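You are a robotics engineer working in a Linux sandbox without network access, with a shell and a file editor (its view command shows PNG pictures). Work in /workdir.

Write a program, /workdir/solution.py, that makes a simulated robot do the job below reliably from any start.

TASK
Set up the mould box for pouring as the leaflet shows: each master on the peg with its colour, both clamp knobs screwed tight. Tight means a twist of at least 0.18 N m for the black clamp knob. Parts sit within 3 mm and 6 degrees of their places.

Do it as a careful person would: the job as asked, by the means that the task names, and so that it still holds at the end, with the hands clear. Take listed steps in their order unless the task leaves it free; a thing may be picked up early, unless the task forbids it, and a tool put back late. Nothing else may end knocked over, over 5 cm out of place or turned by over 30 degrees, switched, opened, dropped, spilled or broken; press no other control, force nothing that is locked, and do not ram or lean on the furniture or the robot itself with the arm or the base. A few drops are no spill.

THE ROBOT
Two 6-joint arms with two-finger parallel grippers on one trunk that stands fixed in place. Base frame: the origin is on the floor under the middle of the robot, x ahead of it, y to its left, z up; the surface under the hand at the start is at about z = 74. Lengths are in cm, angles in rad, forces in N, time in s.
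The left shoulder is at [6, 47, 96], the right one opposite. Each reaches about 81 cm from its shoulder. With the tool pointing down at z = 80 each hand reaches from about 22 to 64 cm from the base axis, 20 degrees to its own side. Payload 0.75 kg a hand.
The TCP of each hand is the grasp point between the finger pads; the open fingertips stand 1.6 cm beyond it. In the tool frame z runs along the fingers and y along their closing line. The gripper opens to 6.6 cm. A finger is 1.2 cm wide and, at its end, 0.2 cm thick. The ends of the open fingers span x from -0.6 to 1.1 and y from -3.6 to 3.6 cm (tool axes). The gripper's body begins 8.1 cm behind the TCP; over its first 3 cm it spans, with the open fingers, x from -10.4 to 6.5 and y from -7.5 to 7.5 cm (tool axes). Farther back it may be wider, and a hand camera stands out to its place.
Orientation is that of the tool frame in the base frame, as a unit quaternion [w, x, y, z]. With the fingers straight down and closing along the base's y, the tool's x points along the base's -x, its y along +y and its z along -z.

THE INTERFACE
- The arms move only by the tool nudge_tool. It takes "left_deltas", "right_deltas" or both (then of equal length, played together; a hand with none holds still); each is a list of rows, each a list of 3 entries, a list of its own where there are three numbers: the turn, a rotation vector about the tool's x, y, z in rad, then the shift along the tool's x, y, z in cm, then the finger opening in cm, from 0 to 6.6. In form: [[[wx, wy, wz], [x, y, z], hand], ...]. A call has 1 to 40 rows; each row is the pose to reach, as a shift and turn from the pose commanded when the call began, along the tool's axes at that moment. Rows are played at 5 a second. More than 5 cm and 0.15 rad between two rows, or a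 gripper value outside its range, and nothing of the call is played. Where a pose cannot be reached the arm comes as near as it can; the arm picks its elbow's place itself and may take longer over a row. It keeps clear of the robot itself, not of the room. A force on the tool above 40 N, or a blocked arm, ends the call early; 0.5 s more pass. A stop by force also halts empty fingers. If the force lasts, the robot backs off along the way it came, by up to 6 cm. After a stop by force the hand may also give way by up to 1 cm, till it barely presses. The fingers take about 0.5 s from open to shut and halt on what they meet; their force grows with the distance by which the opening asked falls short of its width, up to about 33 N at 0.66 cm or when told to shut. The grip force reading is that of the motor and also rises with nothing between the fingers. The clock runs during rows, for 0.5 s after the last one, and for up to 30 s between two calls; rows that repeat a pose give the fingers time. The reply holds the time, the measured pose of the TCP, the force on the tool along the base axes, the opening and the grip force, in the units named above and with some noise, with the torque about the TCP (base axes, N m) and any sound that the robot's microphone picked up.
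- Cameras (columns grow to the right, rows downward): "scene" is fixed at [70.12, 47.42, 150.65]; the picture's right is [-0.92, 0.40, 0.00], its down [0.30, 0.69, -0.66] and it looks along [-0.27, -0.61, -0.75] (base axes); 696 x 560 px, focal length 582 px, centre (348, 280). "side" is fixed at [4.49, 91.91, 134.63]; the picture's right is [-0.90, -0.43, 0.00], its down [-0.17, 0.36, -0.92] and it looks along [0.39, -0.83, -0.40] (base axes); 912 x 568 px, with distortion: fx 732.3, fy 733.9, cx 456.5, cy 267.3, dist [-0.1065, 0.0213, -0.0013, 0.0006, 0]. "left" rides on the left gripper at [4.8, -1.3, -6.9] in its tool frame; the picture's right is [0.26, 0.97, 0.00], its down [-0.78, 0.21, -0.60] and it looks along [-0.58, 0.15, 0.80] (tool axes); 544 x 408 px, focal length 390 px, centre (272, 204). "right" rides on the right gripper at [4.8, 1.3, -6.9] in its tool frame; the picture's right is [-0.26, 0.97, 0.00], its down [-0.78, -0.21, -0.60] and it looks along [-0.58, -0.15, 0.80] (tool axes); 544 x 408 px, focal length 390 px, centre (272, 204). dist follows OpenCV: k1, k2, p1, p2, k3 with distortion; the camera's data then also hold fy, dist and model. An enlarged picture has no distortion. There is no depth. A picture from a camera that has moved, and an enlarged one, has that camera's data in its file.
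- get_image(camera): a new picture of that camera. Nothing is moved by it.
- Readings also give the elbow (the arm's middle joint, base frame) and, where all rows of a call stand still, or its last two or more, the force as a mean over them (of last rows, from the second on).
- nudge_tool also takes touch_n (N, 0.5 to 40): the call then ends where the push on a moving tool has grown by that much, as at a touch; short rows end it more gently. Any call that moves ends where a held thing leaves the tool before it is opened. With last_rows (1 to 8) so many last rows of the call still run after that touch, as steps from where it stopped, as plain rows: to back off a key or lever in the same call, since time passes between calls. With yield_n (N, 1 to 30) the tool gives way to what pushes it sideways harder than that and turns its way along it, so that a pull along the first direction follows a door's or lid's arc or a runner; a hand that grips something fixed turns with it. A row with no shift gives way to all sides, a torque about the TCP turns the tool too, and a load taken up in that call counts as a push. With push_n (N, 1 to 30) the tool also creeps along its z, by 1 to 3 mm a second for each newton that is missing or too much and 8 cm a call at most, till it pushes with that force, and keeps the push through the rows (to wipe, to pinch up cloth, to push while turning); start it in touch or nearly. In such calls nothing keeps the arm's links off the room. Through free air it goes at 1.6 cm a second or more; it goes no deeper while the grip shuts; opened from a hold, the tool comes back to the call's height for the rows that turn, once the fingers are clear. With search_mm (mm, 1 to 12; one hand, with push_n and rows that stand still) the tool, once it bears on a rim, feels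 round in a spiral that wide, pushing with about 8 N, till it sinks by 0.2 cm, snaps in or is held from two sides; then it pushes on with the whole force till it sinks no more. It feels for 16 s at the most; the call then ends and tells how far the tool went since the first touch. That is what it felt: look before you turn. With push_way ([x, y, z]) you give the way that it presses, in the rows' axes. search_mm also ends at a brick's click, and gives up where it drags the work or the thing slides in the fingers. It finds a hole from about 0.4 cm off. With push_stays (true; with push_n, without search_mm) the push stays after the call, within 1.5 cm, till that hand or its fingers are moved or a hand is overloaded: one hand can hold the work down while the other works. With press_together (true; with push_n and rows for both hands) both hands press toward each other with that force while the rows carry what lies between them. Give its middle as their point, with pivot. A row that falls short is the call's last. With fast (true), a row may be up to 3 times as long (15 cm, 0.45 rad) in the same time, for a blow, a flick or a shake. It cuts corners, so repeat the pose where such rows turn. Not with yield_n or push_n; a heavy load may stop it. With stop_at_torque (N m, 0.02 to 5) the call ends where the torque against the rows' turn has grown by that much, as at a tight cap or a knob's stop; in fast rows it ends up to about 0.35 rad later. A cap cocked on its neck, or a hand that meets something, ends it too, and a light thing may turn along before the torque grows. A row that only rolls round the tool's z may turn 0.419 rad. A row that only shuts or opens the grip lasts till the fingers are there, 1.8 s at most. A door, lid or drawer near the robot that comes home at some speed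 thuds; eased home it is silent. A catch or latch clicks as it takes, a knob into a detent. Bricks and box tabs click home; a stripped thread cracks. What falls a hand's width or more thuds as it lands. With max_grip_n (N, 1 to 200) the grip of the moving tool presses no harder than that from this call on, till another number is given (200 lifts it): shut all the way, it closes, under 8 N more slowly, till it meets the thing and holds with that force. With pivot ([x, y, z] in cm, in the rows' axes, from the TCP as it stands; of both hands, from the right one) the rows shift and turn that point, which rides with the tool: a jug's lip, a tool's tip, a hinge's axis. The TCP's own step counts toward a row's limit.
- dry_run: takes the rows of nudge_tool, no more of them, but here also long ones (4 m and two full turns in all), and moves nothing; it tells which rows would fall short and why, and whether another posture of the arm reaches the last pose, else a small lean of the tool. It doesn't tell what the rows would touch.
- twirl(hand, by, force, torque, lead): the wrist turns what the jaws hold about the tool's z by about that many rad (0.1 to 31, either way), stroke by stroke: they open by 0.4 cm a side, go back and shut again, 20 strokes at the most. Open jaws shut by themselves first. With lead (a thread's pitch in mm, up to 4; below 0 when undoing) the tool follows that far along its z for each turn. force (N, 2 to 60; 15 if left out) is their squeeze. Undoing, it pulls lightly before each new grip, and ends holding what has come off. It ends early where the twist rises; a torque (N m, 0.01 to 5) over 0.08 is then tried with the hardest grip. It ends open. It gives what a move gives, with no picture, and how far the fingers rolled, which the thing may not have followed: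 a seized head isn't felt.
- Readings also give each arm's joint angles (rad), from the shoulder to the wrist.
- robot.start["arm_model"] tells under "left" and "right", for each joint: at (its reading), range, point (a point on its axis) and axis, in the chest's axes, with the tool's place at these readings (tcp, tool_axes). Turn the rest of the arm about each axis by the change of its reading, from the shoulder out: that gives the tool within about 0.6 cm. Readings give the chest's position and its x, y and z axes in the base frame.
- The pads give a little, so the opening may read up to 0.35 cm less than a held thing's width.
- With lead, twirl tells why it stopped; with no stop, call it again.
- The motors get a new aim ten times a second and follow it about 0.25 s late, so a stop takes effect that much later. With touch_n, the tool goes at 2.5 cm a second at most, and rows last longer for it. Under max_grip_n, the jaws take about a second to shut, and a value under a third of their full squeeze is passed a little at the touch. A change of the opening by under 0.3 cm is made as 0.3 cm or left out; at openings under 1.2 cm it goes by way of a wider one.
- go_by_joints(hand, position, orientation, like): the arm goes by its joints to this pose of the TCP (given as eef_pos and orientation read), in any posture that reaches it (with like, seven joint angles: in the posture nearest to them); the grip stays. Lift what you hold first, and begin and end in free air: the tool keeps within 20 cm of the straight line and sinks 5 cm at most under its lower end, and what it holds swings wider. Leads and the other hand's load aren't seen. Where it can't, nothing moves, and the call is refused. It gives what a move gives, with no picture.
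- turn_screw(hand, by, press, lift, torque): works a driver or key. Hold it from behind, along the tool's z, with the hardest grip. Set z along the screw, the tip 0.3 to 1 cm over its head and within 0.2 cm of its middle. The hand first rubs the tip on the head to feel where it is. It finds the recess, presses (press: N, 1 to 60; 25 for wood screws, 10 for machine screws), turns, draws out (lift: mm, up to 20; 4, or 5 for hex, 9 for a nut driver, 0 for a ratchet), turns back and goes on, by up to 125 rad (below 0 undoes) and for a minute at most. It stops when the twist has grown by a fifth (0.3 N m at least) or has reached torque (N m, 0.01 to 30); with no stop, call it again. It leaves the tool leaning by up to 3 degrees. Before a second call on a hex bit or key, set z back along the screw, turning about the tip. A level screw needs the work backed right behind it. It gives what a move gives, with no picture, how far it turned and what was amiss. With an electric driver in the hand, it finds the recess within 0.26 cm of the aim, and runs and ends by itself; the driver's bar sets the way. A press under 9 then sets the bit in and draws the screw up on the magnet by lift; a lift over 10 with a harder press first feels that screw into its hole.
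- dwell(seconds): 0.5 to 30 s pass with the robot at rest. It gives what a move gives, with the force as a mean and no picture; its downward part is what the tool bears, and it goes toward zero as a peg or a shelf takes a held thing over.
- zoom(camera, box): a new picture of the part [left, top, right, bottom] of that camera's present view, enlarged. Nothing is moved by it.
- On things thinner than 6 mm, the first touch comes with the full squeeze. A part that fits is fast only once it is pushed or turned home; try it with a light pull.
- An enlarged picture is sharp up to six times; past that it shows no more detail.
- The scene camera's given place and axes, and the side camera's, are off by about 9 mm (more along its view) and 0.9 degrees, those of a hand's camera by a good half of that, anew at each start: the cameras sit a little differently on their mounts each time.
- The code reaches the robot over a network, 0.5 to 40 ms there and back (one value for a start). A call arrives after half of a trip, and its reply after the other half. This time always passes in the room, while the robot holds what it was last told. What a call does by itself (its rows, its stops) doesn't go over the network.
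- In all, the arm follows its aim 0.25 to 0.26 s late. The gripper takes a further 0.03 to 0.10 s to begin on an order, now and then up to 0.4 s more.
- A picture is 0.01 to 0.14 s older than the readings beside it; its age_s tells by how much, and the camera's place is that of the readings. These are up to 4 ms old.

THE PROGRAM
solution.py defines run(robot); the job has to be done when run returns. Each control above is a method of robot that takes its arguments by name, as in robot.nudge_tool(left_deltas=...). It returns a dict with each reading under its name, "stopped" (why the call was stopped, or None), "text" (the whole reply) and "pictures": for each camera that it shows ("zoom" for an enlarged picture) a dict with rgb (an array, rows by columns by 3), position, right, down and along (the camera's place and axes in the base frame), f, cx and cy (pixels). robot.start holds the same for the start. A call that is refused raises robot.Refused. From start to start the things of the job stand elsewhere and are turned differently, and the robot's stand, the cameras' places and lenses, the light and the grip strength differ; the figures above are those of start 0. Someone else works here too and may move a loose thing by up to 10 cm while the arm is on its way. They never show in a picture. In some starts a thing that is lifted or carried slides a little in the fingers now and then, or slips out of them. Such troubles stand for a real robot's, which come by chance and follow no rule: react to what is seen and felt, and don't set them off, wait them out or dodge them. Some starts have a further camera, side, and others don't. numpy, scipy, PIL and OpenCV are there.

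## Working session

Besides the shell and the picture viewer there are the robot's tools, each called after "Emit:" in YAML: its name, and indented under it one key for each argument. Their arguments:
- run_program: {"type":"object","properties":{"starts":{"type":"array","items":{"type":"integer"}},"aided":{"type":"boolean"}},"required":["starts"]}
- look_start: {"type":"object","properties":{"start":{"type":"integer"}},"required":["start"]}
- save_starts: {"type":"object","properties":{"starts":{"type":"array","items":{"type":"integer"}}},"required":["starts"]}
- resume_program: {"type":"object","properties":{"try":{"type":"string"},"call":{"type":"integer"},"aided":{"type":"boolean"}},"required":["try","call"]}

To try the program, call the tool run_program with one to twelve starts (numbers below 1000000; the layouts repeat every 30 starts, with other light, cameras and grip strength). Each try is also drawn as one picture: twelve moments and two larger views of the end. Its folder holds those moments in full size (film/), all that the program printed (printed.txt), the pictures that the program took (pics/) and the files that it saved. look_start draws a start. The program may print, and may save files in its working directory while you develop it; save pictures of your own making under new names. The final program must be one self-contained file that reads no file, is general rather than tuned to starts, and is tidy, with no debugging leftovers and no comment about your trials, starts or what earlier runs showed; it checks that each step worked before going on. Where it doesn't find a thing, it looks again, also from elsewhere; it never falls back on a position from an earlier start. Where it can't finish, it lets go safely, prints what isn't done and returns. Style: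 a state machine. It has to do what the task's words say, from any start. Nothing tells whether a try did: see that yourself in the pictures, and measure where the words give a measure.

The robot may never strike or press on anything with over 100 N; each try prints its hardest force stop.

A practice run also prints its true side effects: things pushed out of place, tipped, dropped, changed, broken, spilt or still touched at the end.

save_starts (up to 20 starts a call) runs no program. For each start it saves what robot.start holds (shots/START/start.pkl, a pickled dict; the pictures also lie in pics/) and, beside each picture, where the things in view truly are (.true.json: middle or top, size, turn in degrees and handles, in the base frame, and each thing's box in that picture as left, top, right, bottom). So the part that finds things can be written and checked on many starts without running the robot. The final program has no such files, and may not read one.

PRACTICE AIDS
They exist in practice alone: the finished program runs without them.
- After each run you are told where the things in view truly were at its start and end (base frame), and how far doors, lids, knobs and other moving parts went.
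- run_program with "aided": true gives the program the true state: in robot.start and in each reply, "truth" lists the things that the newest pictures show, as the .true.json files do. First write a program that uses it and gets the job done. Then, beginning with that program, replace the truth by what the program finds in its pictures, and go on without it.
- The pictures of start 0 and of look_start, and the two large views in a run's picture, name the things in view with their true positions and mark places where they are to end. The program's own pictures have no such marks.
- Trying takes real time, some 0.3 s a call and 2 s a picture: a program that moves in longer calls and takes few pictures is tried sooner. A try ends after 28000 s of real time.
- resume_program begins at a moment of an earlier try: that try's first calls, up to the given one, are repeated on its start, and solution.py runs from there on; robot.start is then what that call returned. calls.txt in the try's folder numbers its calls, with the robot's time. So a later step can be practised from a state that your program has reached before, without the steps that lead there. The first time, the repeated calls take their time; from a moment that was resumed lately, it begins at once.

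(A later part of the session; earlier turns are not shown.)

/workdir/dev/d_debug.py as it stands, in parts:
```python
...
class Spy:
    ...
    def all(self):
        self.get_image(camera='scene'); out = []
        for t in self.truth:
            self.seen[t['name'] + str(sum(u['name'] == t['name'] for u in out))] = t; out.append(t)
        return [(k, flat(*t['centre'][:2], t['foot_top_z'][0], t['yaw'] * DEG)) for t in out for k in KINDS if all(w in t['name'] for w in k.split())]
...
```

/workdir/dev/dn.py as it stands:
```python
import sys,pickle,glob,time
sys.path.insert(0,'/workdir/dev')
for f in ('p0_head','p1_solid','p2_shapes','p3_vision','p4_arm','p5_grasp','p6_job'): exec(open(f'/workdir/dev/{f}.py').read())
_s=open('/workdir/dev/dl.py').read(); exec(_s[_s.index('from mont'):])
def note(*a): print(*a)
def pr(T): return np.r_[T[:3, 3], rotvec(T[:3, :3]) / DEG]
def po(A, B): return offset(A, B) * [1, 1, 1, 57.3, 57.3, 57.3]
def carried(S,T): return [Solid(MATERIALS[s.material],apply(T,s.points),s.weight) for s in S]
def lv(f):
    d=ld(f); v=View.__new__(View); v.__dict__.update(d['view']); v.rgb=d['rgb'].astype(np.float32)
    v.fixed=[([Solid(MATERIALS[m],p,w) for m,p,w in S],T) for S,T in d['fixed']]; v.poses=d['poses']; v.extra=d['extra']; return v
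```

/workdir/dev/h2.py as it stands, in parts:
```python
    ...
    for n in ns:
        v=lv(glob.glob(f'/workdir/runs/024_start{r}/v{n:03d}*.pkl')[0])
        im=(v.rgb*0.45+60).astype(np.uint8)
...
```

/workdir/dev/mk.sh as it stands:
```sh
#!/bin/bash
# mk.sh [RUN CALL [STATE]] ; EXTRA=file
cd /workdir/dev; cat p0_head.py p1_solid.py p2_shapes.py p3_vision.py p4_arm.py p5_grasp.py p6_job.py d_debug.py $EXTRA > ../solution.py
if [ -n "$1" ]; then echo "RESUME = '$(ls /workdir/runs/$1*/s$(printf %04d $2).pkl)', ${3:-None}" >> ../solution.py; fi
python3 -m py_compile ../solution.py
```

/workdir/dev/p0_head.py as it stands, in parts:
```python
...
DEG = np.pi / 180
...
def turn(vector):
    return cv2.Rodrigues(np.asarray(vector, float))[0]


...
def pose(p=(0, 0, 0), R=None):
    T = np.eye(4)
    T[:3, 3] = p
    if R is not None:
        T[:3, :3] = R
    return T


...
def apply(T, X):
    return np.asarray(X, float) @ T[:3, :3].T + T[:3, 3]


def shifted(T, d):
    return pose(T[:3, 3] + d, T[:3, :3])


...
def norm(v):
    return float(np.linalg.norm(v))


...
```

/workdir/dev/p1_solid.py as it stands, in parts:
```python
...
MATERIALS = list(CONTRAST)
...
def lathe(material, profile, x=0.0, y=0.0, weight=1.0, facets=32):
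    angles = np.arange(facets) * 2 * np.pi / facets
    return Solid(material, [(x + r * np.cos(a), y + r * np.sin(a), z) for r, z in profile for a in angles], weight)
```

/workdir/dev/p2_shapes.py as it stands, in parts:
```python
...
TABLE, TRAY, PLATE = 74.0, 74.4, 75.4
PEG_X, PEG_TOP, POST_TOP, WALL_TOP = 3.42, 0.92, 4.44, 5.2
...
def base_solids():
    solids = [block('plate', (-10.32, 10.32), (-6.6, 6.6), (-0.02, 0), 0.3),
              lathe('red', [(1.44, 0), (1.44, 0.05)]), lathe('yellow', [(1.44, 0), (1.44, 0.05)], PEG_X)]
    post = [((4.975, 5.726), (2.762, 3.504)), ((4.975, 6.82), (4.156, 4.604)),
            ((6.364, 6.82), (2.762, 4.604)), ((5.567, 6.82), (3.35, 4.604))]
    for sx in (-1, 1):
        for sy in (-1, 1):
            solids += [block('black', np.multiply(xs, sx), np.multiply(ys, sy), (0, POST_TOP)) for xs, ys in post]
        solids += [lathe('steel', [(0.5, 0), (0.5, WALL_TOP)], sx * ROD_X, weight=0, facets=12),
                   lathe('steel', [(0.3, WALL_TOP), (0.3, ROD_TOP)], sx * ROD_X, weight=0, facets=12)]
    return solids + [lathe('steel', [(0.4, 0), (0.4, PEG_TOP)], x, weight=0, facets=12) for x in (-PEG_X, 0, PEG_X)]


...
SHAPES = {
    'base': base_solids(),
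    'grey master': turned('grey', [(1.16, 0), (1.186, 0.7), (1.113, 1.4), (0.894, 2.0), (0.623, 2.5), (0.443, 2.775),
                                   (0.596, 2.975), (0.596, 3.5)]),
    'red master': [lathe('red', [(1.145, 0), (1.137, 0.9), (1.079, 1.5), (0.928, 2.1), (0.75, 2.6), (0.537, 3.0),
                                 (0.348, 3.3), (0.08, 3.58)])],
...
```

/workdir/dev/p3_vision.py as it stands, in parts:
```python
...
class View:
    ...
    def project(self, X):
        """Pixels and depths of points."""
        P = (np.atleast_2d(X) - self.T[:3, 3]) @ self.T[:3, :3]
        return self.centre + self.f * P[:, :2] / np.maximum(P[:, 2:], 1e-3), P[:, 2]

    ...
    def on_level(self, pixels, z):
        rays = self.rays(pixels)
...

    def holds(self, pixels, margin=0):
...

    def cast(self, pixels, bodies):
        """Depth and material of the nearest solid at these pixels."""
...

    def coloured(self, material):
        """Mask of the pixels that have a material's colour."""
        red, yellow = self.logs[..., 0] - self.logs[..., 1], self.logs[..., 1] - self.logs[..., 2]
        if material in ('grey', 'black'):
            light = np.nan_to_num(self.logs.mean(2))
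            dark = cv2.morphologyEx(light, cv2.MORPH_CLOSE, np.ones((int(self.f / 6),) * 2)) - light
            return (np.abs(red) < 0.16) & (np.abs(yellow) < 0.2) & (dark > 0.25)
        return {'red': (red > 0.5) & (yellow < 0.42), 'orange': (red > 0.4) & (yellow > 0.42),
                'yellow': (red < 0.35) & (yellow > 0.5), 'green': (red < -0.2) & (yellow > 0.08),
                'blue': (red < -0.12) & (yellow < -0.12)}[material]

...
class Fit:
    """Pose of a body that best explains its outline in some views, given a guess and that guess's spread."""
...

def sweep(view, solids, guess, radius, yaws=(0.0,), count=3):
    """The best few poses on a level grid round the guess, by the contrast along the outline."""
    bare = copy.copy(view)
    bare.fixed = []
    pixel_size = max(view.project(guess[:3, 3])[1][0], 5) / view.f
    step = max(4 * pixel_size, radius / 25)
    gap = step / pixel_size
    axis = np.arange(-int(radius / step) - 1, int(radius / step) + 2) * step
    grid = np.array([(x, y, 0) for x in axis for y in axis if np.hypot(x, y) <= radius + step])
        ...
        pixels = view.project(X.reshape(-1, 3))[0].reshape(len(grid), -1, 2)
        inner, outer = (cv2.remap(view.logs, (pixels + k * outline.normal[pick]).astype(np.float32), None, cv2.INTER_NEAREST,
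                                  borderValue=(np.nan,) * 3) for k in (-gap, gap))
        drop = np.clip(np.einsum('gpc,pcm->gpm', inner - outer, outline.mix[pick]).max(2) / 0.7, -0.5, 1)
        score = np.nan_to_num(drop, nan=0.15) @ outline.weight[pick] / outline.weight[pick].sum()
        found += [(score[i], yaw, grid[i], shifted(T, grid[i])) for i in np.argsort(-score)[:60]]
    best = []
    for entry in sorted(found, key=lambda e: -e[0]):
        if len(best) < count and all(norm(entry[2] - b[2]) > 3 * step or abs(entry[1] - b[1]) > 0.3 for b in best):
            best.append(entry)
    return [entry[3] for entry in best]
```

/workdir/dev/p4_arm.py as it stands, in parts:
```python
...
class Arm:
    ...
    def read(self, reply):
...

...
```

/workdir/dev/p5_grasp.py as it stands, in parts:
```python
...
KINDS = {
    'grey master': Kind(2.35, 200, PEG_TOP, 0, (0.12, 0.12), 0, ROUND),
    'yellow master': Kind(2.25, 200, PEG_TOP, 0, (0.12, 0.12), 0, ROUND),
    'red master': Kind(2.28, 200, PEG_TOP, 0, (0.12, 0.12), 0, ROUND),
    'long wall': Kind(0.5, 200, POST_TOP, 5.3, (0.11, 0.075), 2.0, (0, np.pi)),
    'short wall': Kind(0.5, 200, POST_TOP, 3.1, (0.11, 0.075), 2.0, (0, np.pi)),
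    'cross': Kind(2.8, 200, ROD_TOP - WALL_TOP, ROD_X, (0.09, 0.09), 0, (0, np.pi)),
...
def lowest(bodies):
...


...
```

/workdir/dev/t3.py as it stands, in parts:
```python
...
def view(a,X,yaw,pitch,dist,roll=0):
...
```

View /workdir/pics/a.png

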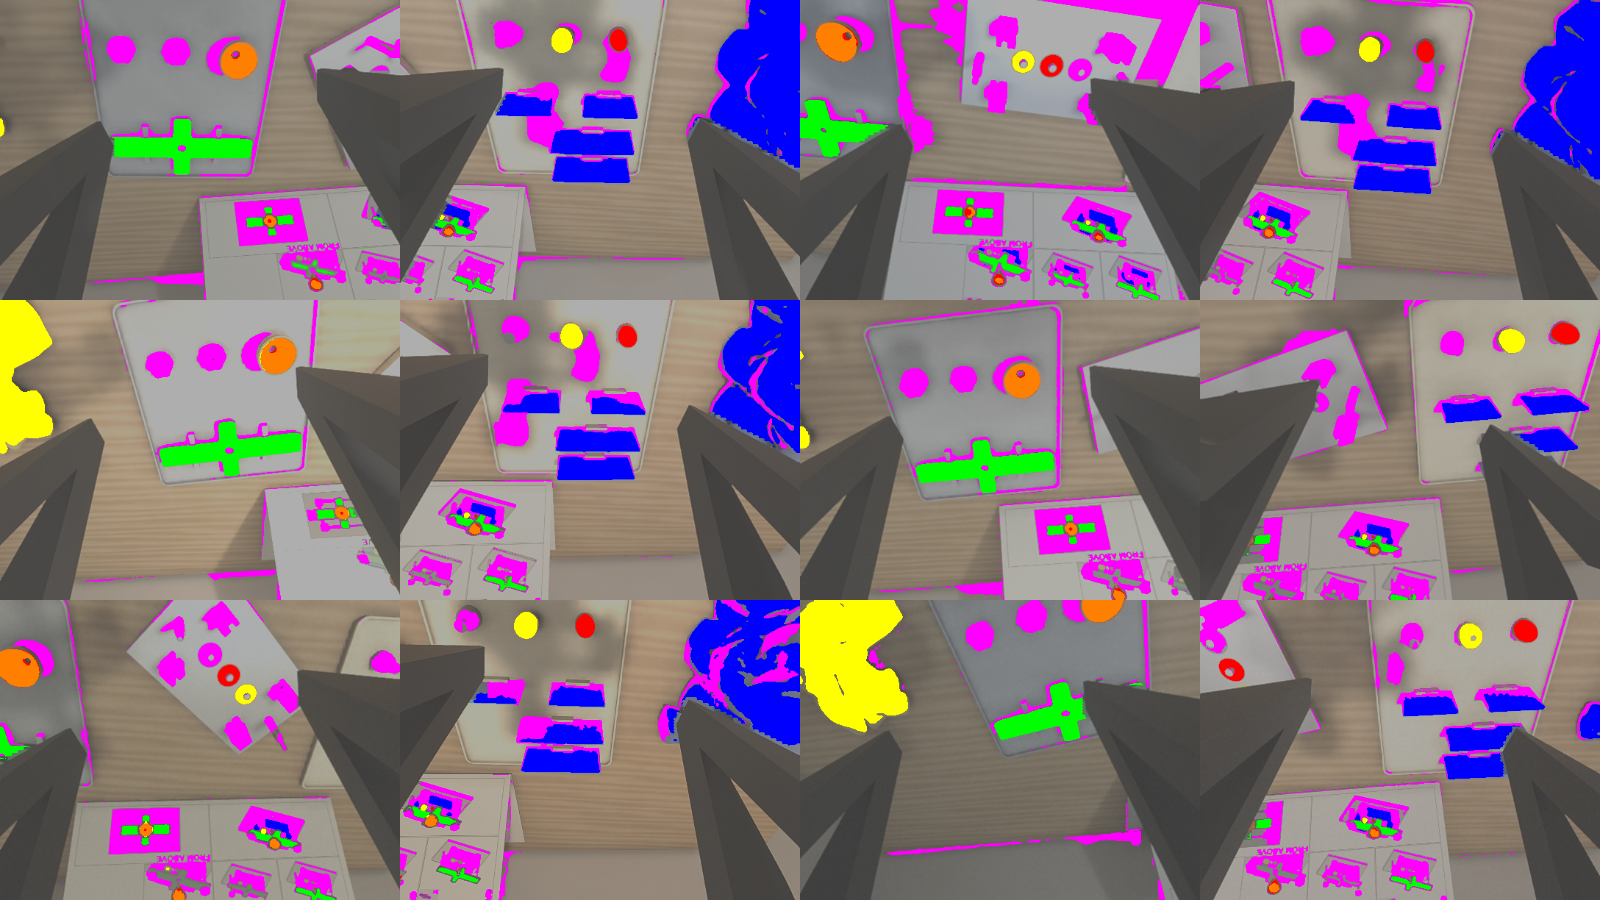

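```bash
cd /workdir/dev; python3 - <<'E'
s=open('p3_vision.py').read()
s=s.replace("def sweep(view, solids, guess, radius, yaws=(0.0,), count=3):","def sweep(view, solids, guess, radius, yaws=(0.0,), count=3, least=-1.0):")
s=s.replace("        if len(best) < count and all(","        if len(best) < count and entry[0] > least and all(")
s=s.rstrip()+'''


def seeds(view, material, spacing, known):
    """Points over the table where the picture shows a material's colour that the known bodies don't explain."""
    room = cv2.distanceTransform(view.coloured(material).astype(np.uint8), cv2.DIST_L2, 3)
    same = [MATERIALS.index(m) for m in (('grey', 'black', 'steel', 'finger') if material in ('grey', 'black') else (material,))]
    while room.max() > 1.9:
        pixel = np.array(np.unravel_index(room.argmax(), room.shape)[::-1], float)
        point = view.on_level(pixel, TABLE + 1.8)[0]
        distance = view.project(point)[1][0]
        scale = view.f / np.clip(distance, 10, 80)
        thick = room.max() > scale * (0.15 if spacing > 3 else 0.35)
        fresh = view.cast(pixel[None], known)[1][0] not in same
        cv2.circle(room, (int(pixel[0]), int(pixel[1])), int(scale * (spacing if fresh else 1)), 0, -1)
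        if thick and fresh and 5 < distance < 70 and 14 < point[0] < 71 and abs(point[1]) < 70:
            yield point


def filling(view, solids, T, others):
    """Which share of a body is in plain view, and which share of that has the body's colour."""
    corners = view.project(apply(T, np.vstack([s.points for s in solids])))[0]
    pixels = np.stack(np.meshgrid(*np.linspace(corners.min(0), corners.max(0), 24).T), -1).reshape(-1, 2)
    depth = view.cast(pixels, [(solids, T)])[0]
    plain = np.isfinite(depth) & view.holds(pixels) & (view.cast(pixels, [*others, *view.fixed])[0] > depth)
    x, y = pixels[plain].round().astype(int).T
    coloured = view.coloured(MATERIALS[solids[0].material])[y, x]
    return plain.sum() / np.isfinite(depth).sum(), coloured.sum() / max(len(x), 1)
'''
s=s.replace("    def coloured(self, material):","    @functools.lru_cache(maxsize=16)\n    def coloured(self, material):")
open('p3_vision.py','w').write(s+"\n")
s=open('p2_shapes.py').read()
s=s.replace("""lathe('yellow', [(1.44, 0), (1.44, 0.05)], PEG_X)]""","""lathe('yellow', [(1.44, 0), (1.44, 0.05)], PEG_X),
              lathe('grey', [(1.44, 0), (1.44, 0.05)], -PEG_X, weight=0)]""")
open('p2_shapes.py','w').write(s)
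E
cat > p5b_find.py <<'E'


def middle(kind):
    return np.array([0, 0, max(s.high[2] for s in SHAPES[kind]) / 2])


def spread_of(kind, T, shift, rise, tilt, spin):
    """Covariance of a part's pose; a round part has no spin to find."""
    axis = np.outer(T[:3, 2], T[:3, 2])
    spin = spin if KINDS[kind].half or kind == 'knob' else 1e-3
    P = np.diag(np.square([shift, shift, rise, 0, 0, 0]))
    P[3:, 3:] = tilt ** 2 * (np.eye(3) - axis) + spin ** 2 * axis
    if 'wall' in kind and abs(T[2, 2]) > 0.9:
        P[3:, 3:] += 0.1 ** 2 * np.outer(T[:3, 0], T[:3, 0])
    return P


def search(view, kind, point, radius, tilts, others):
    """The best fit of a part resting near a point, or None."""
    solids, fits = SHAPES[kind], []
    for tilt in tilts:
        T = pose(R=turn([tilt * DEG, 0, 0]))
        T = shifted(T, np.r_[point[:2] - apply(T, middle(kind))[:2], (75.3 if kind == 'cross' else TRAY) - lowest([(solids, T)])])
        period = np.pi if KINDS[kind].half else 2 * np.pi if tilt % 180 else np.pi / 3 if kind == 'knob' else 0.1
        for start in sweep(view, solids, T, radius, np.arange(0, period - 0.01, np.pi / 18), 2, 0.3):
            spread = spread_of(kind, start, 1, 0.5, 0.2 if tilt % 180 else 0.02, 0.2)
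            fit = Fit([view], solids, start, spread, others, (12, 6, 3, 3))
            fit.plain, fit.colour = filling(view, solids, fit.T, others)
            fits.append(fit)
    return max(fits, key=lambda f: f.support * min(f.plain + 0.5, 1), default=None)
E
sed -i 's/p5_grasp.py p6/p5_grasp.py p5b_find.py p6/' mk.sh; sed -i "s/'p5_grasp','p6_job'/'p5_grasp','p5b_find','p6_job'/" dn.py
cat > h3.py <<'E'
exec(open('dn.py').read())
for r in sys.argv[1:]:
  for n in (1,2,5,6):
    v=lv(glob.glob(f'/workdir/runs/024_start{r}/v{n:03d}*.pkl')[0]); t0=time.time()
    tr={}
    for t in v.extra['all']+v.extra['truth']: tr[(t['name'],*t['centre'])]=np.array(t['centre'])
    known=[]; out=[]
    for kind in ['long wall','short wall','cross','cup','red master','yellow master','knob','grey master']:
        m=MATERIALS[SHAPES[kind][0].material]; rad=KINDS[kind].half*0.8+1.5
        for p in seeds(v,m,rad,known):
            f=search(v,kind,p,rad,(0,),known)
            if f is None or f.support<0.45: continue
            c=apply(f.T,middle(kind)); name=min(tr,key=lambda k:norm(tr[k]-c))
            good=all(w in name[0] for w in kind.split()) and norm(tr[name]-c)<3.5
            out.append(f"{'' if good else 'XX'}{kind.replace(' master','')}:{f.support:.2f}/{f.count}/{f.plain:.1f}/{f.colour:.1f}")
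            if f.support>0.75 and f.plain>.5 and f.colour>.5: known.append((SHAPES[kind],f.T))
    print(r,n,f'{time.time()-t0:.0f}s',' '.join(out))
E
python3 h3.py 33 34 35 37 38 39
```

```text
33 1 4s cross:0.85/62/0.5/0.9 cup:0.89/44/1.0/0.8 XXred:0.55/22/1.0/0.6 XXred:0.55/22/1.0/0.6 knob:0.93/41/1.0/1.0 XXknob:0.62/37/1.0/1.0 XXknob:0.62/34/1.0/0.9 XXknob:0.56/16/0.3/0.9 XXknob:0.59/29/1.0/0.9 XXknob:0.53/30/1.0/0.8 XXknob:0.64/28/1.0/0.9 XXknob:0.66/29/1.0/0.9 XXknob:1.00/7/0.2/0.7 XXknob:0.69/13/0.3/0.9 XXknob:0.62/37/1.0/1.0 XXknob:0.66/35/1.0/0.7 XXknob:0.59/34/1.0/0.9 knob:0.95/38/0.8/1.0 XXknob:0.77/13/0.3/0.9 XXknob:0.59/27/1.0/0.9 XXknob:0.62/37/1.0/1.0 XXknob:1.00/4/0.1/0.4 XXknob:0.64/11/0.2/0.9 XXknob:1.00/6/0.3/0.4 XXgrey:0.47/43/1.0/1.0 XXgrey:0.62/40/1.0/0.8 XXgrey:0.56/36/1.0/1.0 XXgrey:0.59/37/1.0/1.0 XXgrey:0.56/34/1.0/0.9 XXgrey:0.56/36/1.0/0.9 XXgrey:0.50/26/0.6/0.7 XXgrey:0.45/42/1.0/1.0 XXgrey:0.57/40/1.0/0.7 XXgrey:0.62/40/1.0/0.8 XXgrey:0.48/23/0.5/0.6 XXgrey:0.53/36/1.0/1.0 XXgrey:0.46/41/1.0/1.0 XXgrey:0.47/36/1.0/0.4 XXgrey:0.67/9/0.3/0.4 XXgrey:0.54/37/1.0/0.3
33 2 2s cross:0.79/126/1.0/1.0 cup:0.79/42/1.0/0.8 knob:1.00/38/1.0/1.0 knob:0.97/36/1.0/1.0 knob:0.52/23/0.6/0.9 XXknob:0.50/18/0.3/1.0 XXknob:1.00/3/0.1/0.6 XXknob:0.92/12/0.2/0.7 XXgrey:0.77/30/0.8/0.9 XXgrey:0.47/19/0.5/0.6 XXgrey:0.80/20/0.8/0.9 XXgrey:0.65/17/0.6/0.2 XXgrey:0.60/25/0.8/0.2
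33 5 7s long wall:0.99/72/1.0/0.9 long wall:0.99/72/0.5/0.9 XXlong wall:0.82/45/0.6/0.9 long wall:0.99/72/1.0/0.9 XXshort wall:0.50/44/0.8/0.8 XXshort wall:0.67/49/1.0/0.9 XXshort wall:0.67/49/1.0/0.9 short wall:0.90/51/1.0/1.0 red:1.00/24/1.0/0.7 yellow:0.93/29/1.0/0.9 XXknob:0.59/39/1.0/0.9 XXknob:0.50/6/0.1/0.7 XXknob:0.67/9/0.4/0.8 XXknob:0.62/21/0.3/0.3 XXknob:0.55/38/1.0/0.9 XXgrey:0.64/11/0.6/0.1 grey:0.98/47/1.0/1.0 XXgrey:1.00/4/0.4/0.8 XXgrey:0.53/15/0.3/0.8 XXgrey:0.53/30/0.5/0.0 XXgrey:1.00/5/0.3/0.4 XXgrey:1.00/2/0.4/0.2 XXgrey:0.58/33/0.5/0.0 XXgrey:0.57/42/1.0/0.0 XXgrey:0.80/5/0.4/0.8
33 6 4s long wall:0.98/48/0.6/0.7 XXlong wall:0.65/82/1.0/0.6 XXlong wall:0.89/54/0.7/0.8 long wall:0.75/32/0.6/0.7 short wall:0.98/54/1.0/0.9 XXshort wall:0.73/15/0.5/0.2 red:1.00/30/1.0/0.8 XXred:0.48/23/1.0/0.6 XXred:0.48/23/1.0/0.6 yellow:0.87/31/1.0/0.9 XXyellow:0.52/25/1.0/0.6 XXyellow:0.52/25/1.0/0.6 XXknob:0.53/32/1.0/0.8 XXknob:0.66/29/1.0/1.0 XXknob:0.67/33/1.0/1.0 XXknob:0.53/43/1.0/0.6 XXknob:0.63/27/1.0/1.0 XXknob:0.69/29/1.0/1.0 XXknob:0.54/35/1.0/0.8 XXknob:0.55/29/1.0/1.0 XXknob:0.70/30/1.0/1.0 XXknob:0.50/22/0.9/0.4 XXknob:0.60/10/0.3/0.4 XXknob:0.64/11/0.3/0.2 XXgrey:0.55/38/1.0/0.9 XXgrey:0.68/38/1.0/0.9 XXgrey:0.61/36/1.0/1.0 grey:0.91/45/1.0/0.8 XXgrey:0.57/37/1.0/1.0 XXgrey:0.61/36/1.0/1.0 XXgrey:0.54/37/1.0/0.9 XXgrey:0.71/38/1.0/0.9 XXgrey:0.57/30/0.9/0.5 XXgrey:0.67/6/0.2/0.4 XXgrey:0.67/6/0.3/0.2 XXgrey:0.76/21/0.6/0.2 XXgrey:0.56/34/1.0/0.3
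34 1 6s cross:0.69/71/0.6/0.9 cross:0.72/71/0.6/0.9 cup:0.90/52/1.0/0.8 XXred:0.62/24/1.0/0.7 XXred:0.62/24/1.0/0.7 XXyellow:0.73/30/1.0/0.7 XXyellow:0.73/30/1.0/0.7 XXknob:0.56/36/1.0/1.0 XXknob:0.50/40/1.0/0.9 XXknob:0.54/13/0.3/1.0 XXknob:0.80/10/0.1/1.0 XXknob:0.75/16/0.3/0.9 XXknob:0.47/36/1.0/0.9 XXknob:0.47/40/1.0/1.0 knob:0.67/6/0.1/0.8 XXknob:0.64/11/0.2/1.0 XXknob:0.62/34/1.0/0.7 XXknob:0.53/36/1.0/1.0 XXknob:0.62/16/0.5/0.6 XXknob:0.50/40/1.0/0.9 XXknob:0.89/18/0.3/0.9 XXknob:0.80/15/0.5/0.6 XXknob:0.89/9/0.1/1.0 XXknob:0.50/40/1.0/0.9 XXknob:0.63/35/1.0/0.7 XXknob:0.57/14/0.4/0.3 XXknob:0.45/31/1.0/0.1 XXgrey:0.53/43/1.0/0.9 XXgrey:0.50/22/0.5/1.0 XXgrey:0.73/48/1.0/1.0 XXgrey:0.60/20/0.4/1.0 XXgrey:0.62/39/1.0/1.0 XXgrey:0.65/20/0.4/1.0 XXgrey:0.65/37/1.0/1.0 XXgrey:0.53/43/1.0/0.4 XXgrey:0.72/18/0.2/1.0 XXgrey:0.55/38/1.0/0.7 XXgrey:0.53/43/1.0/0.9 XXgrey:0.50/26/0.6/0.6 XXgrey:0.66/41/1.0/0.5 XXgrey:0.68/41/1.0/0.5 XXgrey:0.73/48/1.0/1.0 XXgrey:0.81/21/0.6/0.6 XXgrey:0.86/14/0.1/1.0 XXgrey:0.73/48/1.0/1.0 XXgrey:0.53/45/1.0/0.8 XXgrey:0.54/39/1.0/0.8 XXgrey:0.64/11/0.3/0.4 XXgrey:0.50/16/0.5/0.2
34 2 4s cross:0.81/112/0.9/1.0 cup:0.80/44/1.0/0.8 XXred:1.00/8/0.2/0.9 XXyellow:0.50/10/0.5/0.9 XXyellow:0.45/31/1.0/0.5 XXyellow:0.45/31/1.0/0.5 XXyellow:0.67/3/0.1/0.7 XXknob:0.47/34/1.0/1.0 knob:1.00/35/1.0/1.0 knob:0.92/38/1.0/1.0 XXknob:0.48/31/1.0/0.9 knob:1.00/34/1.0/1.0 XXknob:0.52/33/1.0/1.0 XXknob:0.61/18/0.6/0.6 XXknob:0.55/33/1.0/1.0 XXknob:0.62/21/0.5/0.6 XXknob:0.52/21/0.5/0.8 XXknob:0.50/20/0.4/0.8 XXknob:0.47/15/0.7/0.1 XXknob:0.48/29/0.9/0.0 XXgrey:0.52/54/1.0/0.8 XXgrey:0.47/45/1.0/1.0 XXgrey:0.60/30/1.0/0.6 XXgrey:0.68/31/1.0/0.6 XXgrey:0.46/46/1.0/0.9 XXgrey:0.60/30/1.0/0.6 XXgrey:0.60/35/0.6/0.7 XXgrey:0.62/34/0.6/0.7 XXgrey:0.45/20/0.5/0.1
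34 5 7s long wall:1.00/72/1.0/0.9 long wall:0.88/69/1.0/0.9 XXlong wall:0.69/52/0.7/0.7 long wall:1.00/72/1.0/0.9 short wall:0.77/52/1.0/0.9 short wall:0.96/52/1.0/0.9 red:1.00/24/1.0/0.7 yellow:1.00/32/1.0/0.9 XXknob:0.61/38/1.0/1.0 XXknob:0.50/8/0.4/0.3 XXknob:0.50/8/0.5/1.0 XXknob:0.86/14/0.2/1.0 XXknob:0.75/4/0.3/0.5 XXknob:0.58/38/1.0/1.0 XXknob:0.65/20/0.3/0.3 XXknob:0.62/8/0.3/0.3 XXknob:0.58/38/1.0/1.0 grey:1.00/44/1.0/1.0 XXgrey:0.67/3/0.4/0.3 XXgrey:0.67/3/0.4/0.3 XXgrey:0.57/7/0.5/1.0 XXgrey:1.00/8/0.2/1.0 XXgrey:0.50/14/0.4/1.0 grey:1.00/43/1.0/1.0 XXgrey:0.63/19/0.5/0.0 XXgrey:0.52/27/0.9/0.1 XXgrey:0.69/29/0.7/0.0 XXgrey:0.75/4/0.4/0.1 XXgrey:0.47/43/1.0/0.1 XXgrey:0.71/7/0.4/0.9 grey:1.00/41/0.0/0.0
34 6 3s long wall:0.96/53/0.7/0.7 XXlong wall:0.90/49/0.6/0.8 XXlong wall:0.68/69/1.0/0.6 short wall:0.98/54/1.0/0.8 red:1.00/23/1.0/0.9 XXred:0.54/24/1.0/0.7 XXred:0.50/24/1.0/0.7 yellow:0.97/30/1.0/0.9 XXyellow:0.50/14/0.5/0.6 XXyellow:0.50/14/0.5/0.6 XXknob:0.50/38/1.0/1.0 XXknob:0.65/34/1.0/1.0 XXknob:0.50/32/1.0/0.9 XXknob:0.51/37/1.0/1.0 XXknob:0.54/37/1.0/0.8 XXknob:0.56/39/1.0/1.0 XXknob:0.55/40/1.0/0.9 XXknob:0.55/38/1.0/0.9 XXknob:0.69/36/1.0/1.0 XXknob:0.48/33/1.0/0.9 XXknob:0.67/36/1.0/1.0 XXknob:0.56/39/1.0/1.0 XXknob:0.61/18/0.5/0.4 XXknob:0.56/39/1.0/0.9 XXknob:0.64/11/0.4/0.6 XXknob:0.60/40/1.0/1.0 XXknob:0.62/13/0.5/0.3 XXknob:0.78/9/0.2/0.2 XXgrey:0.46/46/1.0/0.9 XXgrey:0.48/44/1.0/0.8 XXgrey:0.49/41/1.0/0.9 grey:0.95/43/1.0/0.9 XXgrey:0.55/47/1.0/0.9 XXgrey:0.49/37/1.0/0.9 XXgrey:0.54/39/1.0/0.9 XXgrey:0.50/36/1.0/0.4 XXgrey:0.46/46/1.0/1.0 XXgrey:0.55/38/1.0/0.8 XXgrey:0.48/42/1.0/0.8 XXgrey:0.47/34/1.0/0.4 XXgrey:0.52/48/1.0/0.9 XXgrey:0.75/4/0.3/0.6 XXgrey:0.46/37/1.0/0.9 XXgrey:0.75/4/0.1/0.5 XXgrey:0.67/6/0.2/0.7 XXgrey:0.53/47/1.0/0.9 XXgrey:0.58/12/0.5/0.3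 XXgrey:0.90/10/0.2/0.1
35 1 3s cross:0.81/75/0.5/0.7 cup:0.91/43/1.0/0.8 XXred:0.58/19/1.0/0.5 knob:0.80/35/1.0/1.0 knob:0.83/35/1.0/1.0 XXknob:0.69/32/1.0/1.0 XXknob:0.68/28/1.0/1.0 XXknob:0.58/26/0.9/0.8 XXknob:0.69/26/1.0/0.9 XXknob:0.62/32/1.0/1.0 XXknob:0.81/16/0.2/0.8 XXknob:0.54/26/0.9/0.8 XXknob:0.68/19/0.6/0.5 XXknob:0.66/32/1.0/0.6 XXknob:0.87/15/0.2/0.8 XXknob:0.63/27/1.0/0.9 knob:0.77/35/1.0/1.0 XXknob:0.68/34/1.0/1.0 XXknob:0.61/28/1.0/0.9 XXknob:0.67/30/1.0/1.0 XXknob:0.81/16/0.2/0.8 XXknob:0.61/33/1.0/1.0 XXknob:1.00/3/0.1/1.0 XXknob:0.64/33/1.0/1.0 XXknob:0.50/26/0.8/0.5 XXknob:0.70/10/0.3/0.4 XXknob:0.83/12/0.3/0.7 XXgrey:0.65/37/1.0/1.0 XXgrey:0.69/36/1.0/1.0 XXgrey:0.56/34/1.0/0.8 XXgrey:0.77/35/1.0/1.0 XXgrey:0.62/29/0.4/0.3 XXgrey:0.45/44/1.0/0.3 XXgrey:0.46/41/1.0/0.6 XXgrey:0.62/29/0.4/0.3 XXgrey:0.89/18/1.0/1.0 XXgrey:0.69/35/1.0/1.0 XXgrey:0.69/36/1.0/1.0 XXgrey:0.77/22/0.9/1.0 XXgrey:0.49/39/1.0/0.6 XXgrey:0.62/16/0.5/0.1 XXgrey:0.60/15/0.4/0.5
35 2 2s cross:0.84/132/1.0/1.0 cup:0.79/43/1.0/0.7 knob:1.00/35/1.0/1.0 knob:0.94/35/1.0/1.0 XXknob:0.54/26/0.6/1.0 XXknob:0.50/24/0.7/0.9 XXknob:0.76/17/0.3/1.0 XXknob:1.00/6/0.1/0.7 XXknob:0.85/13/0.3/0.8 XXknob:0.47/19/0.8/0.3 XXgrey:0.65/26/0.9/0.9 XXgrey:0.69/26/0.9/0.9 XXgrey:0.65/26/0.9/0.9 XXgrey:0.56/18/0.5/0.3 XXgrey:0.47/32/0.7/0.3
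35 5 6s long wall:0.93/73/1.0/0.9 long wall:0.86/69/1.0/0.9 XXlong wall:0.62/79/1.0/0.5 long wall:0.92/73/1.0/0.9 short wall:0.98/54/1.0/0.8 short wall:0.86/50/1.0/0.9 red:0.96/25/1.0/0.8 yellow:0.86/29/1.0/1.0 XXknob:0.47/40/1.0/0.6 XXknob:0.69/13/0.2/0.9 XXknob:0.86/7/0.3/1.0 XXknob:0.54/26/0.3/0.0 XXknob:0.67/12/0.4/0.6 XXknob:0.73/15/0.4/0.7 XXknob:0.86/7/0.3/1.0 XXknob:0.71/7/0.2/1.0 grey:0.87/45/1.0/0.8 XXgrey:1.00/2/0.2/1.0 XXgrey:0.67/3/0.1/0.9 XXgrey:0.83/6/0.4/0.9 XXgrey:0.67/12/0.4/1.0 XXgrey:0.79/14/0.3/0.7 XXgrey:0.67/6/0.4/0.6 XXgrey:0.51/45/1.0/0.1 XXgrey:1.00/2/0.1/1.0
35 6 4s XXlong wall:0.93/45/0.6/0.7 XXlong wall:0.65/83/1.0/0.5 XXlong wall:0.76/50/0.6/0.5 short wall:0.72/53/1.0/0.7 short wall:0.70/53/1.0/0.7 red:1.00/20/1.0/0.9 XXred:0.52/23/1.0/0.7 XXred:0.52/23/1.0/0.7 yellow:0.90/29/1.0/0.9 XXyellow:0.54/28/1.0/0.8 XXyellow:0.54/28/1.0/0.8 XXknob:0.67/39/1.0/1.0 XXknob:0.52/42/1.0/0.9 XXknob:0.63/30/1.0/0.9 XXknob:0.46/46/1.0/0.6 XXknob:0.59/29/1.0/0.9 XXknob:0.70/10/0.4/0.7 XXknob:0.89/9/0.2/0.8 XXknob:0.69/39/1.0/1.0 XXknob:0.53/15/0.5/0.6 XXknob:0.59/29/1.0/0.6 XXknob:0.48/33/1.0/0.6 XXknob:0.54/41/1.0/0.9 XXknob:0.54/13/0.4/0.7 XXknob:0.59/37/1.0/0.5 XXknob:0.85/13/0.2/0.8 XXknob:0.70/40/1.0/1.0 XXknob:0.58/33/1.0/0.6 XXknob:0.48/42/1.0/0.9 XXknob:0.67/39/1.0/1.0 XXknob:0.52/42/1.0/0.9 XXknob:0.59/39/1.0/1.0 XXknob:0.57/30/1.0/0.9 XXknob:0.46/24/1.0/0.9 XXknob:0.67/6/0.1/1.0 XXknob:0.65/34/1.0/0.5 XXknob:0.60/25/1.0/0.8 XXgrey:0.49/35/1.0/1.0 XXgrey:0.58/38/1.0/0.8 XXgrey:0.56/34/1.0/1.0 grey:0.83/42/1.0/0.8 XXgrey:0.59/34/1.0/1.0 XXgrey:0.62/8/0.3/0.7 XXgrey:0.56/9/0.2/0.9 XXgrey:0.65/34/1.0/1.0 XXgrey:0.56/9/0.4/0.8 XXgrey:0.45/44/1.0/0.5 XXgrey:0.55/42/1.0/0.7 XXgrey:0.59/51/1.0/1.0 XXgrey:0.52/44/1.0/0.7 XXgrey:0.49/37/1.0/0.5 XXgrey:0.69/13/0.2/0.9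 XXgrey:0.53/38/1.0/0.8 XXgrey:0.49/35/1.0/0.6 XXgrey:0.53/43/1.0/0.7 XXgrey:0.45/44/1.0/0.5 XXgrey:1.00/1/0.1/0.8 XXgrey:0.57/51/1.0/1.0 XXgrey:0.53/38/1.0/0.8 XXgrey:0.61/41/1.0/0.8 XXgrey:0.57/35/1.0/1.0 XXgrey:0.59/41/1.0/1.0 XXgrey:0.48/33/1.0/0.6 XXgrey:1.00/2/0.1/0.8 XXgrey:0.49/37/1.0/0.5 XXgrey:0.62/34/1.0/0.7
37 1 4s cross:0.93/40/0.3/0.7 cross:0.88/41/0.3/0.6 cup:0.85/48/1.0/0.8 XXred:0.45/22/1.0/0.7 XXyellow:0.46/26/1.0/0.7 XXyellow:0.46/26/1.0/0.7 XXyellow:0.46/26/1.0/0.7 knob:0.88/33/1.0/1.0 XXknob:0.60/35/1.0/1.0 XXknob:0.57/30/1.0/1.0 XXknob:0.46/26/1.0/0.9 XXknob:0.59/29/1.0/1.0 XXknob:0.74/23/0.6/0.7 XXknob:0.50/32/1.0/1.0 XXknob:0.88/17/0.3/0.9 XXknob:0.59/29/1.0/1.0 XXknob:0.69/35/1.0/0.7 XXknob:0.75/20/0.4/0.9 XXknob:0.61/33/1.0/1.0 XXknob:0.62/34/1.0/1.0 XXknob:0.81/16/0.3/0.9 XXknob:0.68/25/0.6/0.7 knob:0.81/32/1.0/1.0 XXknob:0.62/34/1.0/1.0 XXknob:0.64/33/1.0/1.0 XXknob:0.60/30/1.0/0.9 XXknob:0.52/21/0.9/0.3 XXgrey:0.54/41/1.0/0.7 XXgrey:0.62/40/1.0/1.0 XXgrey:0.59/34/1.0/1.0 XXgrey:0.67/36/1.0/1.0 XXgrey:0.77/22/0.6/0.7 XXgrey:0.56/41/1.0/1.0 XXgrey:0.62/40/1.0/1.0 XXgrey:0.45/33/1.0/0.3 XXgrey:0.54/39/1.0/0.7 XXgrey:0.71/38/1.0/0.5 XXgrey:0.50/40/1.0/1.0 XXgrey:0.47/38/1.0/1.0 XXgrey:0.56/39/1.0/0.3 XXgrey:0.52/21/0.6/0.9 XXgrey:0.61/41/1.0/1.0 XXgrey:0.51/39/1.0/0.6 XXgrey:0.52/42/1.0/0.7 XXgrey:0.56/36/1.0/0.9
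37 2 2s cross:0.86/127/1.0/1.0 cup:0.78/40/1.0/0.8 XXyellow:0.86/7/0.3/0.9 knob:1.00/29/1.0/1.0 knob:1.00/34/1.0/1.0 XXknob:0.45/20/0.6/0.9 XXknob:0.50/16/0.3/1.0 knob:0.77/26/0.9/1.0 XXknob:0.55/20/0.5/0.9 XXknob:0.75/4/0.2/0.3 XXknob:0.88/8/0.2/0.6 XXknob:0.88/8/0.2/0.6 XXgrey:0.75/28/0.8/0.7 XXgrey:0.69/26/0.8/0.8 XXgrey:0.71/28/0.8/0.8 XXgrey:0.59/27/0.7/0.5 XXgrey:0.69/16/0.3/0.3 XXgrey:0.60/10/0.3/0.3
37 5 8s long wall:0.91/69/1.0/0.9 long wall:1.00/72/1.0/0.9 XXlong wall:0.97/36/0.5/0.8 long wall:1.00/72/1.0/0.9 short wall:0.92/51/1.0/0.9 short wall:0.97/36/0.8/0.8 red:1.00/24/1.0/0.8 yellow:0.93/30/1.0/0.9 XXknob:0.59/37/1.0/0.8 XXknob:1.00/2/0.1/0.5 XXknob:0.47/17/0.3/0.6 XXknob:0.71/14/0.5/0.5 XXknob:0.67/9/0.4/0.6 XXknob:0.86/7/0.1/0.0 XXknob:1.00/5/0.1/0.0 XXknob:0.50/6/0.3/0.7 XXknob:0.75/4/0.1/0.5 XXknob:1.00/3/0.3/0.8 grey:0.98/42/1.0/1.0 XXgrey:0.67/9/0.2/0.8 XXgrey:0.57/7/0.3/0.7 XXgrey:0.71/17/0.4/0.6 XXgrey:0.73/15/0.2/0.0 XXgrey:0.85/13/0.1/0.0 XXgrey:0.83/12/0.1/0.0 XXgrey:0.71/7/0.3/0.8 XXgrey:0.67/43/1.0/0.0 XXgrey:0.71/7/0.4/0.5 XXgrey:0.56/9/0.4/0.7
37 6 4s long wall:0.82/39/0.5/0.8 XXlong wall:0.61/82/1.0/0.6 XXlong wall:0.73/59/0.8/0.6 short wall:0.94/53/1.0/0.8 short wall:0.91/57/1.0/0.8 red:0.93/29/1.0/0.8 yellow:0.97/31/1.0/0.9 XXknob:0.53/36/1.0/0.8 XXknob:0.62/32/1.0/1.0 XXknob:0.74/34/0.9/0.9 XXknob:0.69/32/1.0/1.0 XXknob:0.70/33/1.0/1.0 XXknob:0.74/35/0.9/0.9 XXknob:0.65/20/0.6/0.6 XXknob:0.64/39/0.9/0.9 XXknob:0.50/16/0.5/0.4 XXknob:0.62/32/1.0/1.0 XXknob:1.00/10/0.2/0.8 XXknob:0.67/12/0.4/0.6 grey:0.95/42/1.0/1.0 XXgrey:0.54/35/1.0/1.0 XXgrey:0.51/35/0.9/0.9 XXgrey:0.57/35/1.0/1.0 XXgrey:0.50/40/1.0/0.9 XXgrey:0.53/36/0.9/0.9 XXgrey:0.71/28/0.8/0.6 XXgrey:0.50/36/0.9/0.9 XXgrey:0.57/14/0.2/0.3 XXgrey:0.66/35/1.0/1.0 XXgrey:0.69/13/0.2/0.7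 XXgrey:0.67/9/0.4/0.5
38 1 4s cup:0.78/37/0.9/0.9 XXred:0.74/23/1.0/0.7 XXred:0.74/23/1.0/0.7 XXknob:0.71/35/1.0/1.0 XXknob:0.47/38/1.0/0.9 XXknob:0.61/31/1.0/1.0 XXknob:0.50/30/1.0/0.6 XXknob:0.46/35/1.0/0.8 XXknob:0.62/29/1.0/1.0 XXknob:0.80/15/0.4/0.7 XXknob:0.78/36/1.0/0.8 XXknob:0.51/35/1.0/0.9 XXknob:0.62/16/0.4/0.7 XXknob:0.58/24/0.9/0.8 XXknob:0.50/32/1.0/0.6 XXknob:0.59/17/0.4/0.8 XXknob:0.68/37/1.0/1.0 XXknob:0.68/37/1.0/1.0 XXknob:0.71/35/1.0/1.0 XXknob:0.50/34/1.0/0.9 XXknob:0.61/33/1.0/0.9 XXknob:0.64/14/0.6/0.3 XXgrey:0.64/42/1.0/1.0 XXgrey:0.63/51/1.0/1.0 XXgrey:0.79/38/1.0/0.9 grey:0.98/45/1.0/0.9 XXgrey:0.64/28/1.0/0.8 XXgrey:0.53/15/0.3/0.7 XXgrey:0.59/29/1.0/0.9 XXgrey:0.61/23/0.5/0.6 XXgrey:0.67/30/1.0/0.8 XXgrey:0.68/50/1.0/1.0 XXgrey:0.60/43/1.0/1.0 XXgrey:0.60/43/1.0/1.0 XXgrey:0.60/43/1.0/1.0 XXgrey:0.47/45/1.0/1.0 XXgrey:0.95/20/1.0/1.0
38 2 3s cross:0.78/112/0.9/1.0 cup:0.90/41/1.0/0.8 XXyellow:0.47/15/0.7/0.7 XXyellow:0.56/9/0.6/0.7 XXyellow:0.52/21/0.9/0.4 XXyellow:0.52/21/0.9/0.4 XXyellow:0.62/8/0.6/0.7 knob:0.95/40/1.0/1.0 knob:0.97/39/1.0/1.0 XXknob:0.59/17/0.4/0.5 knob:0.95/37/1.0/1.0 XXknob:1.00/11/0.2/0.8 XXknob:1.00/12/0.2/0.8 knob:0.54/24/0.5/0.8 knob:0.89/19/0.2/1.0 XXknob:1.00/5/0.2/0.5 XXknob:1.00/1/0.0/0.2 XXgrey:0.51/49/1.0/0.9 XXgrey:0.65/20/0.4/0.6 XXgrey:0.52/48/1.0/0.9 XXgrey:0.73/22/0.3/0.6 XXgrey:0.47/43/1.0/0.9 XXgrey:0.70/23/0.3/0.6 XXgrey:0.83/30/0.6/0.8 XXgrey:0.54/28/0.7/0.4 XXgrey:0.60/15/0.6/0.3
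38 5 8s long wall:0.86/71/1.0/0.9 long wall:0.97/74/1.0/0.6 long wall:0.96/74/1.0/0.6 XXlong wall:0.49/74/1.0/0.4 short wall:0.82/51/1.0/0.9 short wall:0.81/37/0.8/0.5 red:0.92/25/1.0/0.9 yellow:0.94/31/1.0/1.0 XXknob:0.50/16/0.4/0.7 XXknob:0.56/41/1.0/0.5 XXknob:0.50/8/0.3/1.0 XXknob:0.56/27/1.0/0.4 XXknob:0.64/14/0.3/1.0 XXknob:0.62/39/1.0/0.5 XXknob:1.00/9/0.3/0.6 XXknob:0.67/6/0.3/0.8 XXknob:0.75/4/0.3/0.9 XXknob:0.78/9/0.3/1.0 XXknob:1.00/6/0.3/0.7 XXknob:0.89/9/0.3/1.0 XXknob:0.52/29/1.0/0.7 XXgrey:1.00/5/0.2/0.7 XXgrey:0.83/6/0.3/0.8 grey:0.87/46/1.0/0.6 XXgrey:0.70/46/1.0/0.1 XXgrey:0.67/3/0.3/1.0 XXgrey:0.50/38/1.0/0.4 XXgrey:0.47/30/0.9/0.3 XXgrey:0.52/29/1.0/0.4 XXgrey:1.00/6/0.4/1.0 XXgrey:0.62/24/0.9/0.2 XXgrey:0.50/22/0.8/0.2 XXgrey:0.67/46/1.0/0.1 XXgrey:0.89/9/0.3/0.6 XXgrey:0.67/3/0.4/0.7 XXgrey:0.67/6/0.5/0.7 XXgrey:1.00/2/0.3/1.0 XXgrey:0.83/6/0.4/0.7 XXgrey:0.75/8/0.2/0.2 XXgrey:1.00/2/0.3/1.0
38 6 5s long wall:0.60/42/0.4/0.5 XXlong wall:0.68/84/1.0/0.2 XXlong wall:0.68/84/1.0/0.2 XXshort wall:1.00/22/0.4/0.7 XXshort wall:1.00/20/0.3/0.5 short wall:0.87/52/1.0/0.4 short wall:0.98/57/1.0/0.3 short wall:0.49/43/0.9/0.2 XXshort wall:1.00/11/0.1/0.1 short wall:0.79/57/1.0/0.3 red:0.95/21/1.0/0.9 yellow:0.88/33/1.0/0.9 XXyellow:0.53/19/0.9/0.5 XXknob:0.53/30/1.0/0.9 XXknob:0.52/33/1.0/0.8 XXknob:0.61/31/1.0/0.8 XXknob:0.63/35/1.0/0.8 XXknob:1.00/6/0.1/1.0 XXknob:0.54/35/1.0/0.8 XXknob:0.66/32/1.0/0.8 XXknob:0.60/35/1.0/0.8 XXknob:0.58/26/1.0/0.9 XXknob:0.50/24/1.0/0.7 XXknob:0.69/36/1.0/0.8 XXknob:0.59/34/1.0/0.7 XXknob:0.49/39/1.0/0.6 XXknob:0.47/40/1.0/0.4 XXknob:0.59/34/1.0/0.7 XXknob:0.56/9/0.3/0.7 XXknob:0.59/27/0.8/0.5 XXknob:0.57/7/0.2/0.9 XXknob:0.50/40/1.0/0.6 XXknob:0.53/34/1.0/0.9 XXknob:0.62/32/1.0/0.8 XXknob:0.54/39/1.0/0.6 XXknob:0.53/34/1.0/0.8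 XXknob:0.49/37/1.0/0.6 XXknob:0.54/28/1.0/0.9 XXknob:0.50/26/1.0/0.8 XXknob:0.52/27/1.0/0.7 XXgrey:0.60/35/1.0/1.0 XXgrey:0.53/40/1.0/0.7 XXgrey:0.57/40/1.0/0.8 XXgrey:0.55/42/1.0/0.8 XXgrey:0.73/11/0.2/1.0 XXgrey:0.52/42/1.0/0.8 XXgrey:0.52/33/1.0/0.7 XXgrey:0.45/33/1.0/0.5 XXgrey:0.63/35/1.0/1.0 XXgrey:0.67/42/1.0/0.6 grey:0.75/52/1.0/0.6 XXgrey:1.00/5/0.2/0.9 XXgrey:0.56/27/0.9/0.5 XXgrey:1.00/5/0.2/0.9 XXgrey:0.71/42/1.0/0.6 XXgrey:0.60/42/1.0/1.0 XXgrey:0.45/33/1.0/0.5 XXgrey:0.62/45/1.0/0.4 XXgrey:0.63/43/1.0/0.6 XXgrey:0.66/41/1.0/0.4 XXgrey:0.46/35/1.0/0.3 XXgrey:0.63/41/1.0/0.7 XXgrey:0.64/39/1.0/0.7
39 1 3s cross:0.64/115/0.9/0.9 cross:0.64/115/0.9/0.8 cup:0.63/46/1.0/0.7 cup:0.58/45/1.0/0.7 cup:0.64/45/1.0/0.7 cup:0.62/45/1.0/0.7 XXknob:0.48/27/0.9/1.0 knob:0.71/38/1.0/1.0 knob:0.68/37/1.0/1.0 XXknob:0.53/30/0.9/1.0 XXknob:0.86/7/0.1/1.0 XXknob:0.53/45/1.0/0.8 XXknob:0.55/44/1.0/0.7 XXknob:0.59/27/0.9/1.0 XXknob:0.49/35/1.0/0.1 XXknob:0.79/14/0.5/0.4 knob:0.73/37/1.0/1.0 knob:0.68/38/1.0/1.0 XXknob:0.53/36/1.0/0.4 knob:0.69/39/1.0/1.0 XXknob:0.57/28/1.0/0.9 XXgrey:0.55/31/1.0/1.0 XXgrey:0.50/46/1.0/0.9 XXgrey:0.56/48/1.0/0.8 XXgrey:0.47/30/1.0/1.0 XXgrey:0.85/13/0.2/0.9 XXgrey:0.46/50/1.0/0.8 XXgrey:0.61/44/1.0/0.4 XXgrey:0.48/33/0.9/1.0 XXgrey:0.47/40/1.0/0.1 XXgrey:0.75/16/0.5/0.4 XXgrey:0.53/34/1.0/0.5 XXgrey:0.50/46/1.0/0.9 XXgrey:0.47/34/1.0/0.7 XXgrey:0.56/48/1.0/0.8 XXgrey:0.48/46/1.0/0.4 XXgrey:0.62/8/0.2/0.1 XXgrey:0.56/48/1.0/0.8
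39 2 2s cross:0.80/108/0.7/0.9 cup:0.95/21/0.4/0.9 cup:0.95/21/0.4/0.9 cup:0.95/21/0.4/0.9 cup:0.95/21/0.4/0.9 cup:0.95/21/0.4/0.9 knob:0.97/34/1.0/1.0 knob:1.00/35/1.0/1.0 XXknob:0.50/26/1.0/0.1 XXgrey:0.70/30/0.9/0.8 XXgrey:0.74/31/0.9/0.8 XXgrey:0.51/43/1.0/0.3 XXgrey:0.48/29/0.9/0.0
39 5 3s XXlong wall:0.46/24/0.6/0.4 long wall:0.91/58/0.8/0.8 long wall:0.86/50/0.8/0.8 XXlong wall:0.63/79/1.0/0.6 long wall:0.88/59/0.8/0.8 XXshort wall:0.54/26/0.5/0.6 short wall:0.88/51/1.0/0.9 short wall:0.98/55/1.0/0.8 red:1.00/27/1.0/0.8 yellow:0.81/32/1.0/0.9 XXknob:0.52/25/1.0/0.9 XXknob:0.51/39/1.0/0.7 XXknob:0.62/8/0.3/1.0 XXknob:0.75/12/0.3/0.7 XXknob:0.55/11/0.5/0.6 XXknob:0.60/15/0.3/0.6 XXknob:0.50/2/0.2/0.0 XXgrey:0.59/37/1.0/0.9 XXgrey:0.70/37/1.0/0.9 grey:1.00/46/1.0/0.9 XXgrey:0.77/26/0.6/0.9 XXgrey:0.90/10/0.3/0.9 XXgrey:0.70/30/1.0/1.0 XXgrey:0.67/27/1.0/1.0 XXgrey:0.80/5/0.4/0.4 XXgrey:1.00/5/0.4/0.5 XXgrey:1.00/3/0.2/0.2
39 6 3s XXlong wall:0.70/20/0.4/0.6 XXshort wall:0.79/19/0.4/0.5 XXcross:0.60/53/1.0/0.7 XXcross:0.56/55/1.0/0.8 XXcup:0.85/13/0.4/0.4 red:0.94/17/1.0/0.8 XXknob:0.69/16/0.3/1.0 XXknob:0.45/20/0.4/1.0 XXknob:0.61/23/1.0/1.0 XXknob:0.67/24/1.0/0.9 XXknob:0.79/24/1.0/0.9 XXknob:0.48/21/1.0/0.8 XXknob:0.58/24/1.0/0.7 XXknob:0.67/21/1.0/0.8 XXknob:0.72/18/1.0/0.9 XXknob:0.63/19/0.7/0.6 XXknob:0.75/20/1.0/0.7 XXknob:0.59/22/1.0/0.9 XXknob:0.85/20/1.0/1.0 XXknob:0.50/22/1.0/0.9 XXknob:0.67/18/1.0/0.4 XXknob:0.67/18/1.0/0.4 XXknob:0.71/17/1.0/0.7 XXknob:0.55/20/1.0/0.5 XXknob:0.84/19/1.0/1.0 XXknob:0.47/19/1.0/0.4 XXknob:0.92/13/0.8/0.0 XXknob:0.95/19/0.8/0.7 XXknob:0.87/15/0.5/0.7 XXknob:0.79/19/1.0/0.8 XXgrey:0.81/27/1.0/0.9 XXgrey:0.61/28/1.0/0.6 XXgrey:0.72/18/1.0/0.7 grey:0.95/21/0.8/0.5 XXgrey:0.59/17/1.0/0.8 XXgrey:0.50/24/0.8/0.7 XXgrey:0.65/17/1.0/0.9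 XXgrey:0.64/22/1.0/0.6 XXgrey:0.50/28/1.0/0.7 XXgrey:0.57/23/1.0/0.2 XXgrey:0.56/18/0.9/0.6 XXgrey:0.46/26/1.0/0.4 XXgrey:0.71/17/1.0/0.7 XXgrey:0.52/25/1.0/0.2 XXgrey:0.48/25/1.0/0.2 XXgrey:0.55/11/0.4/0.7 XXgrey:0.71/21/1.0/0.6
```

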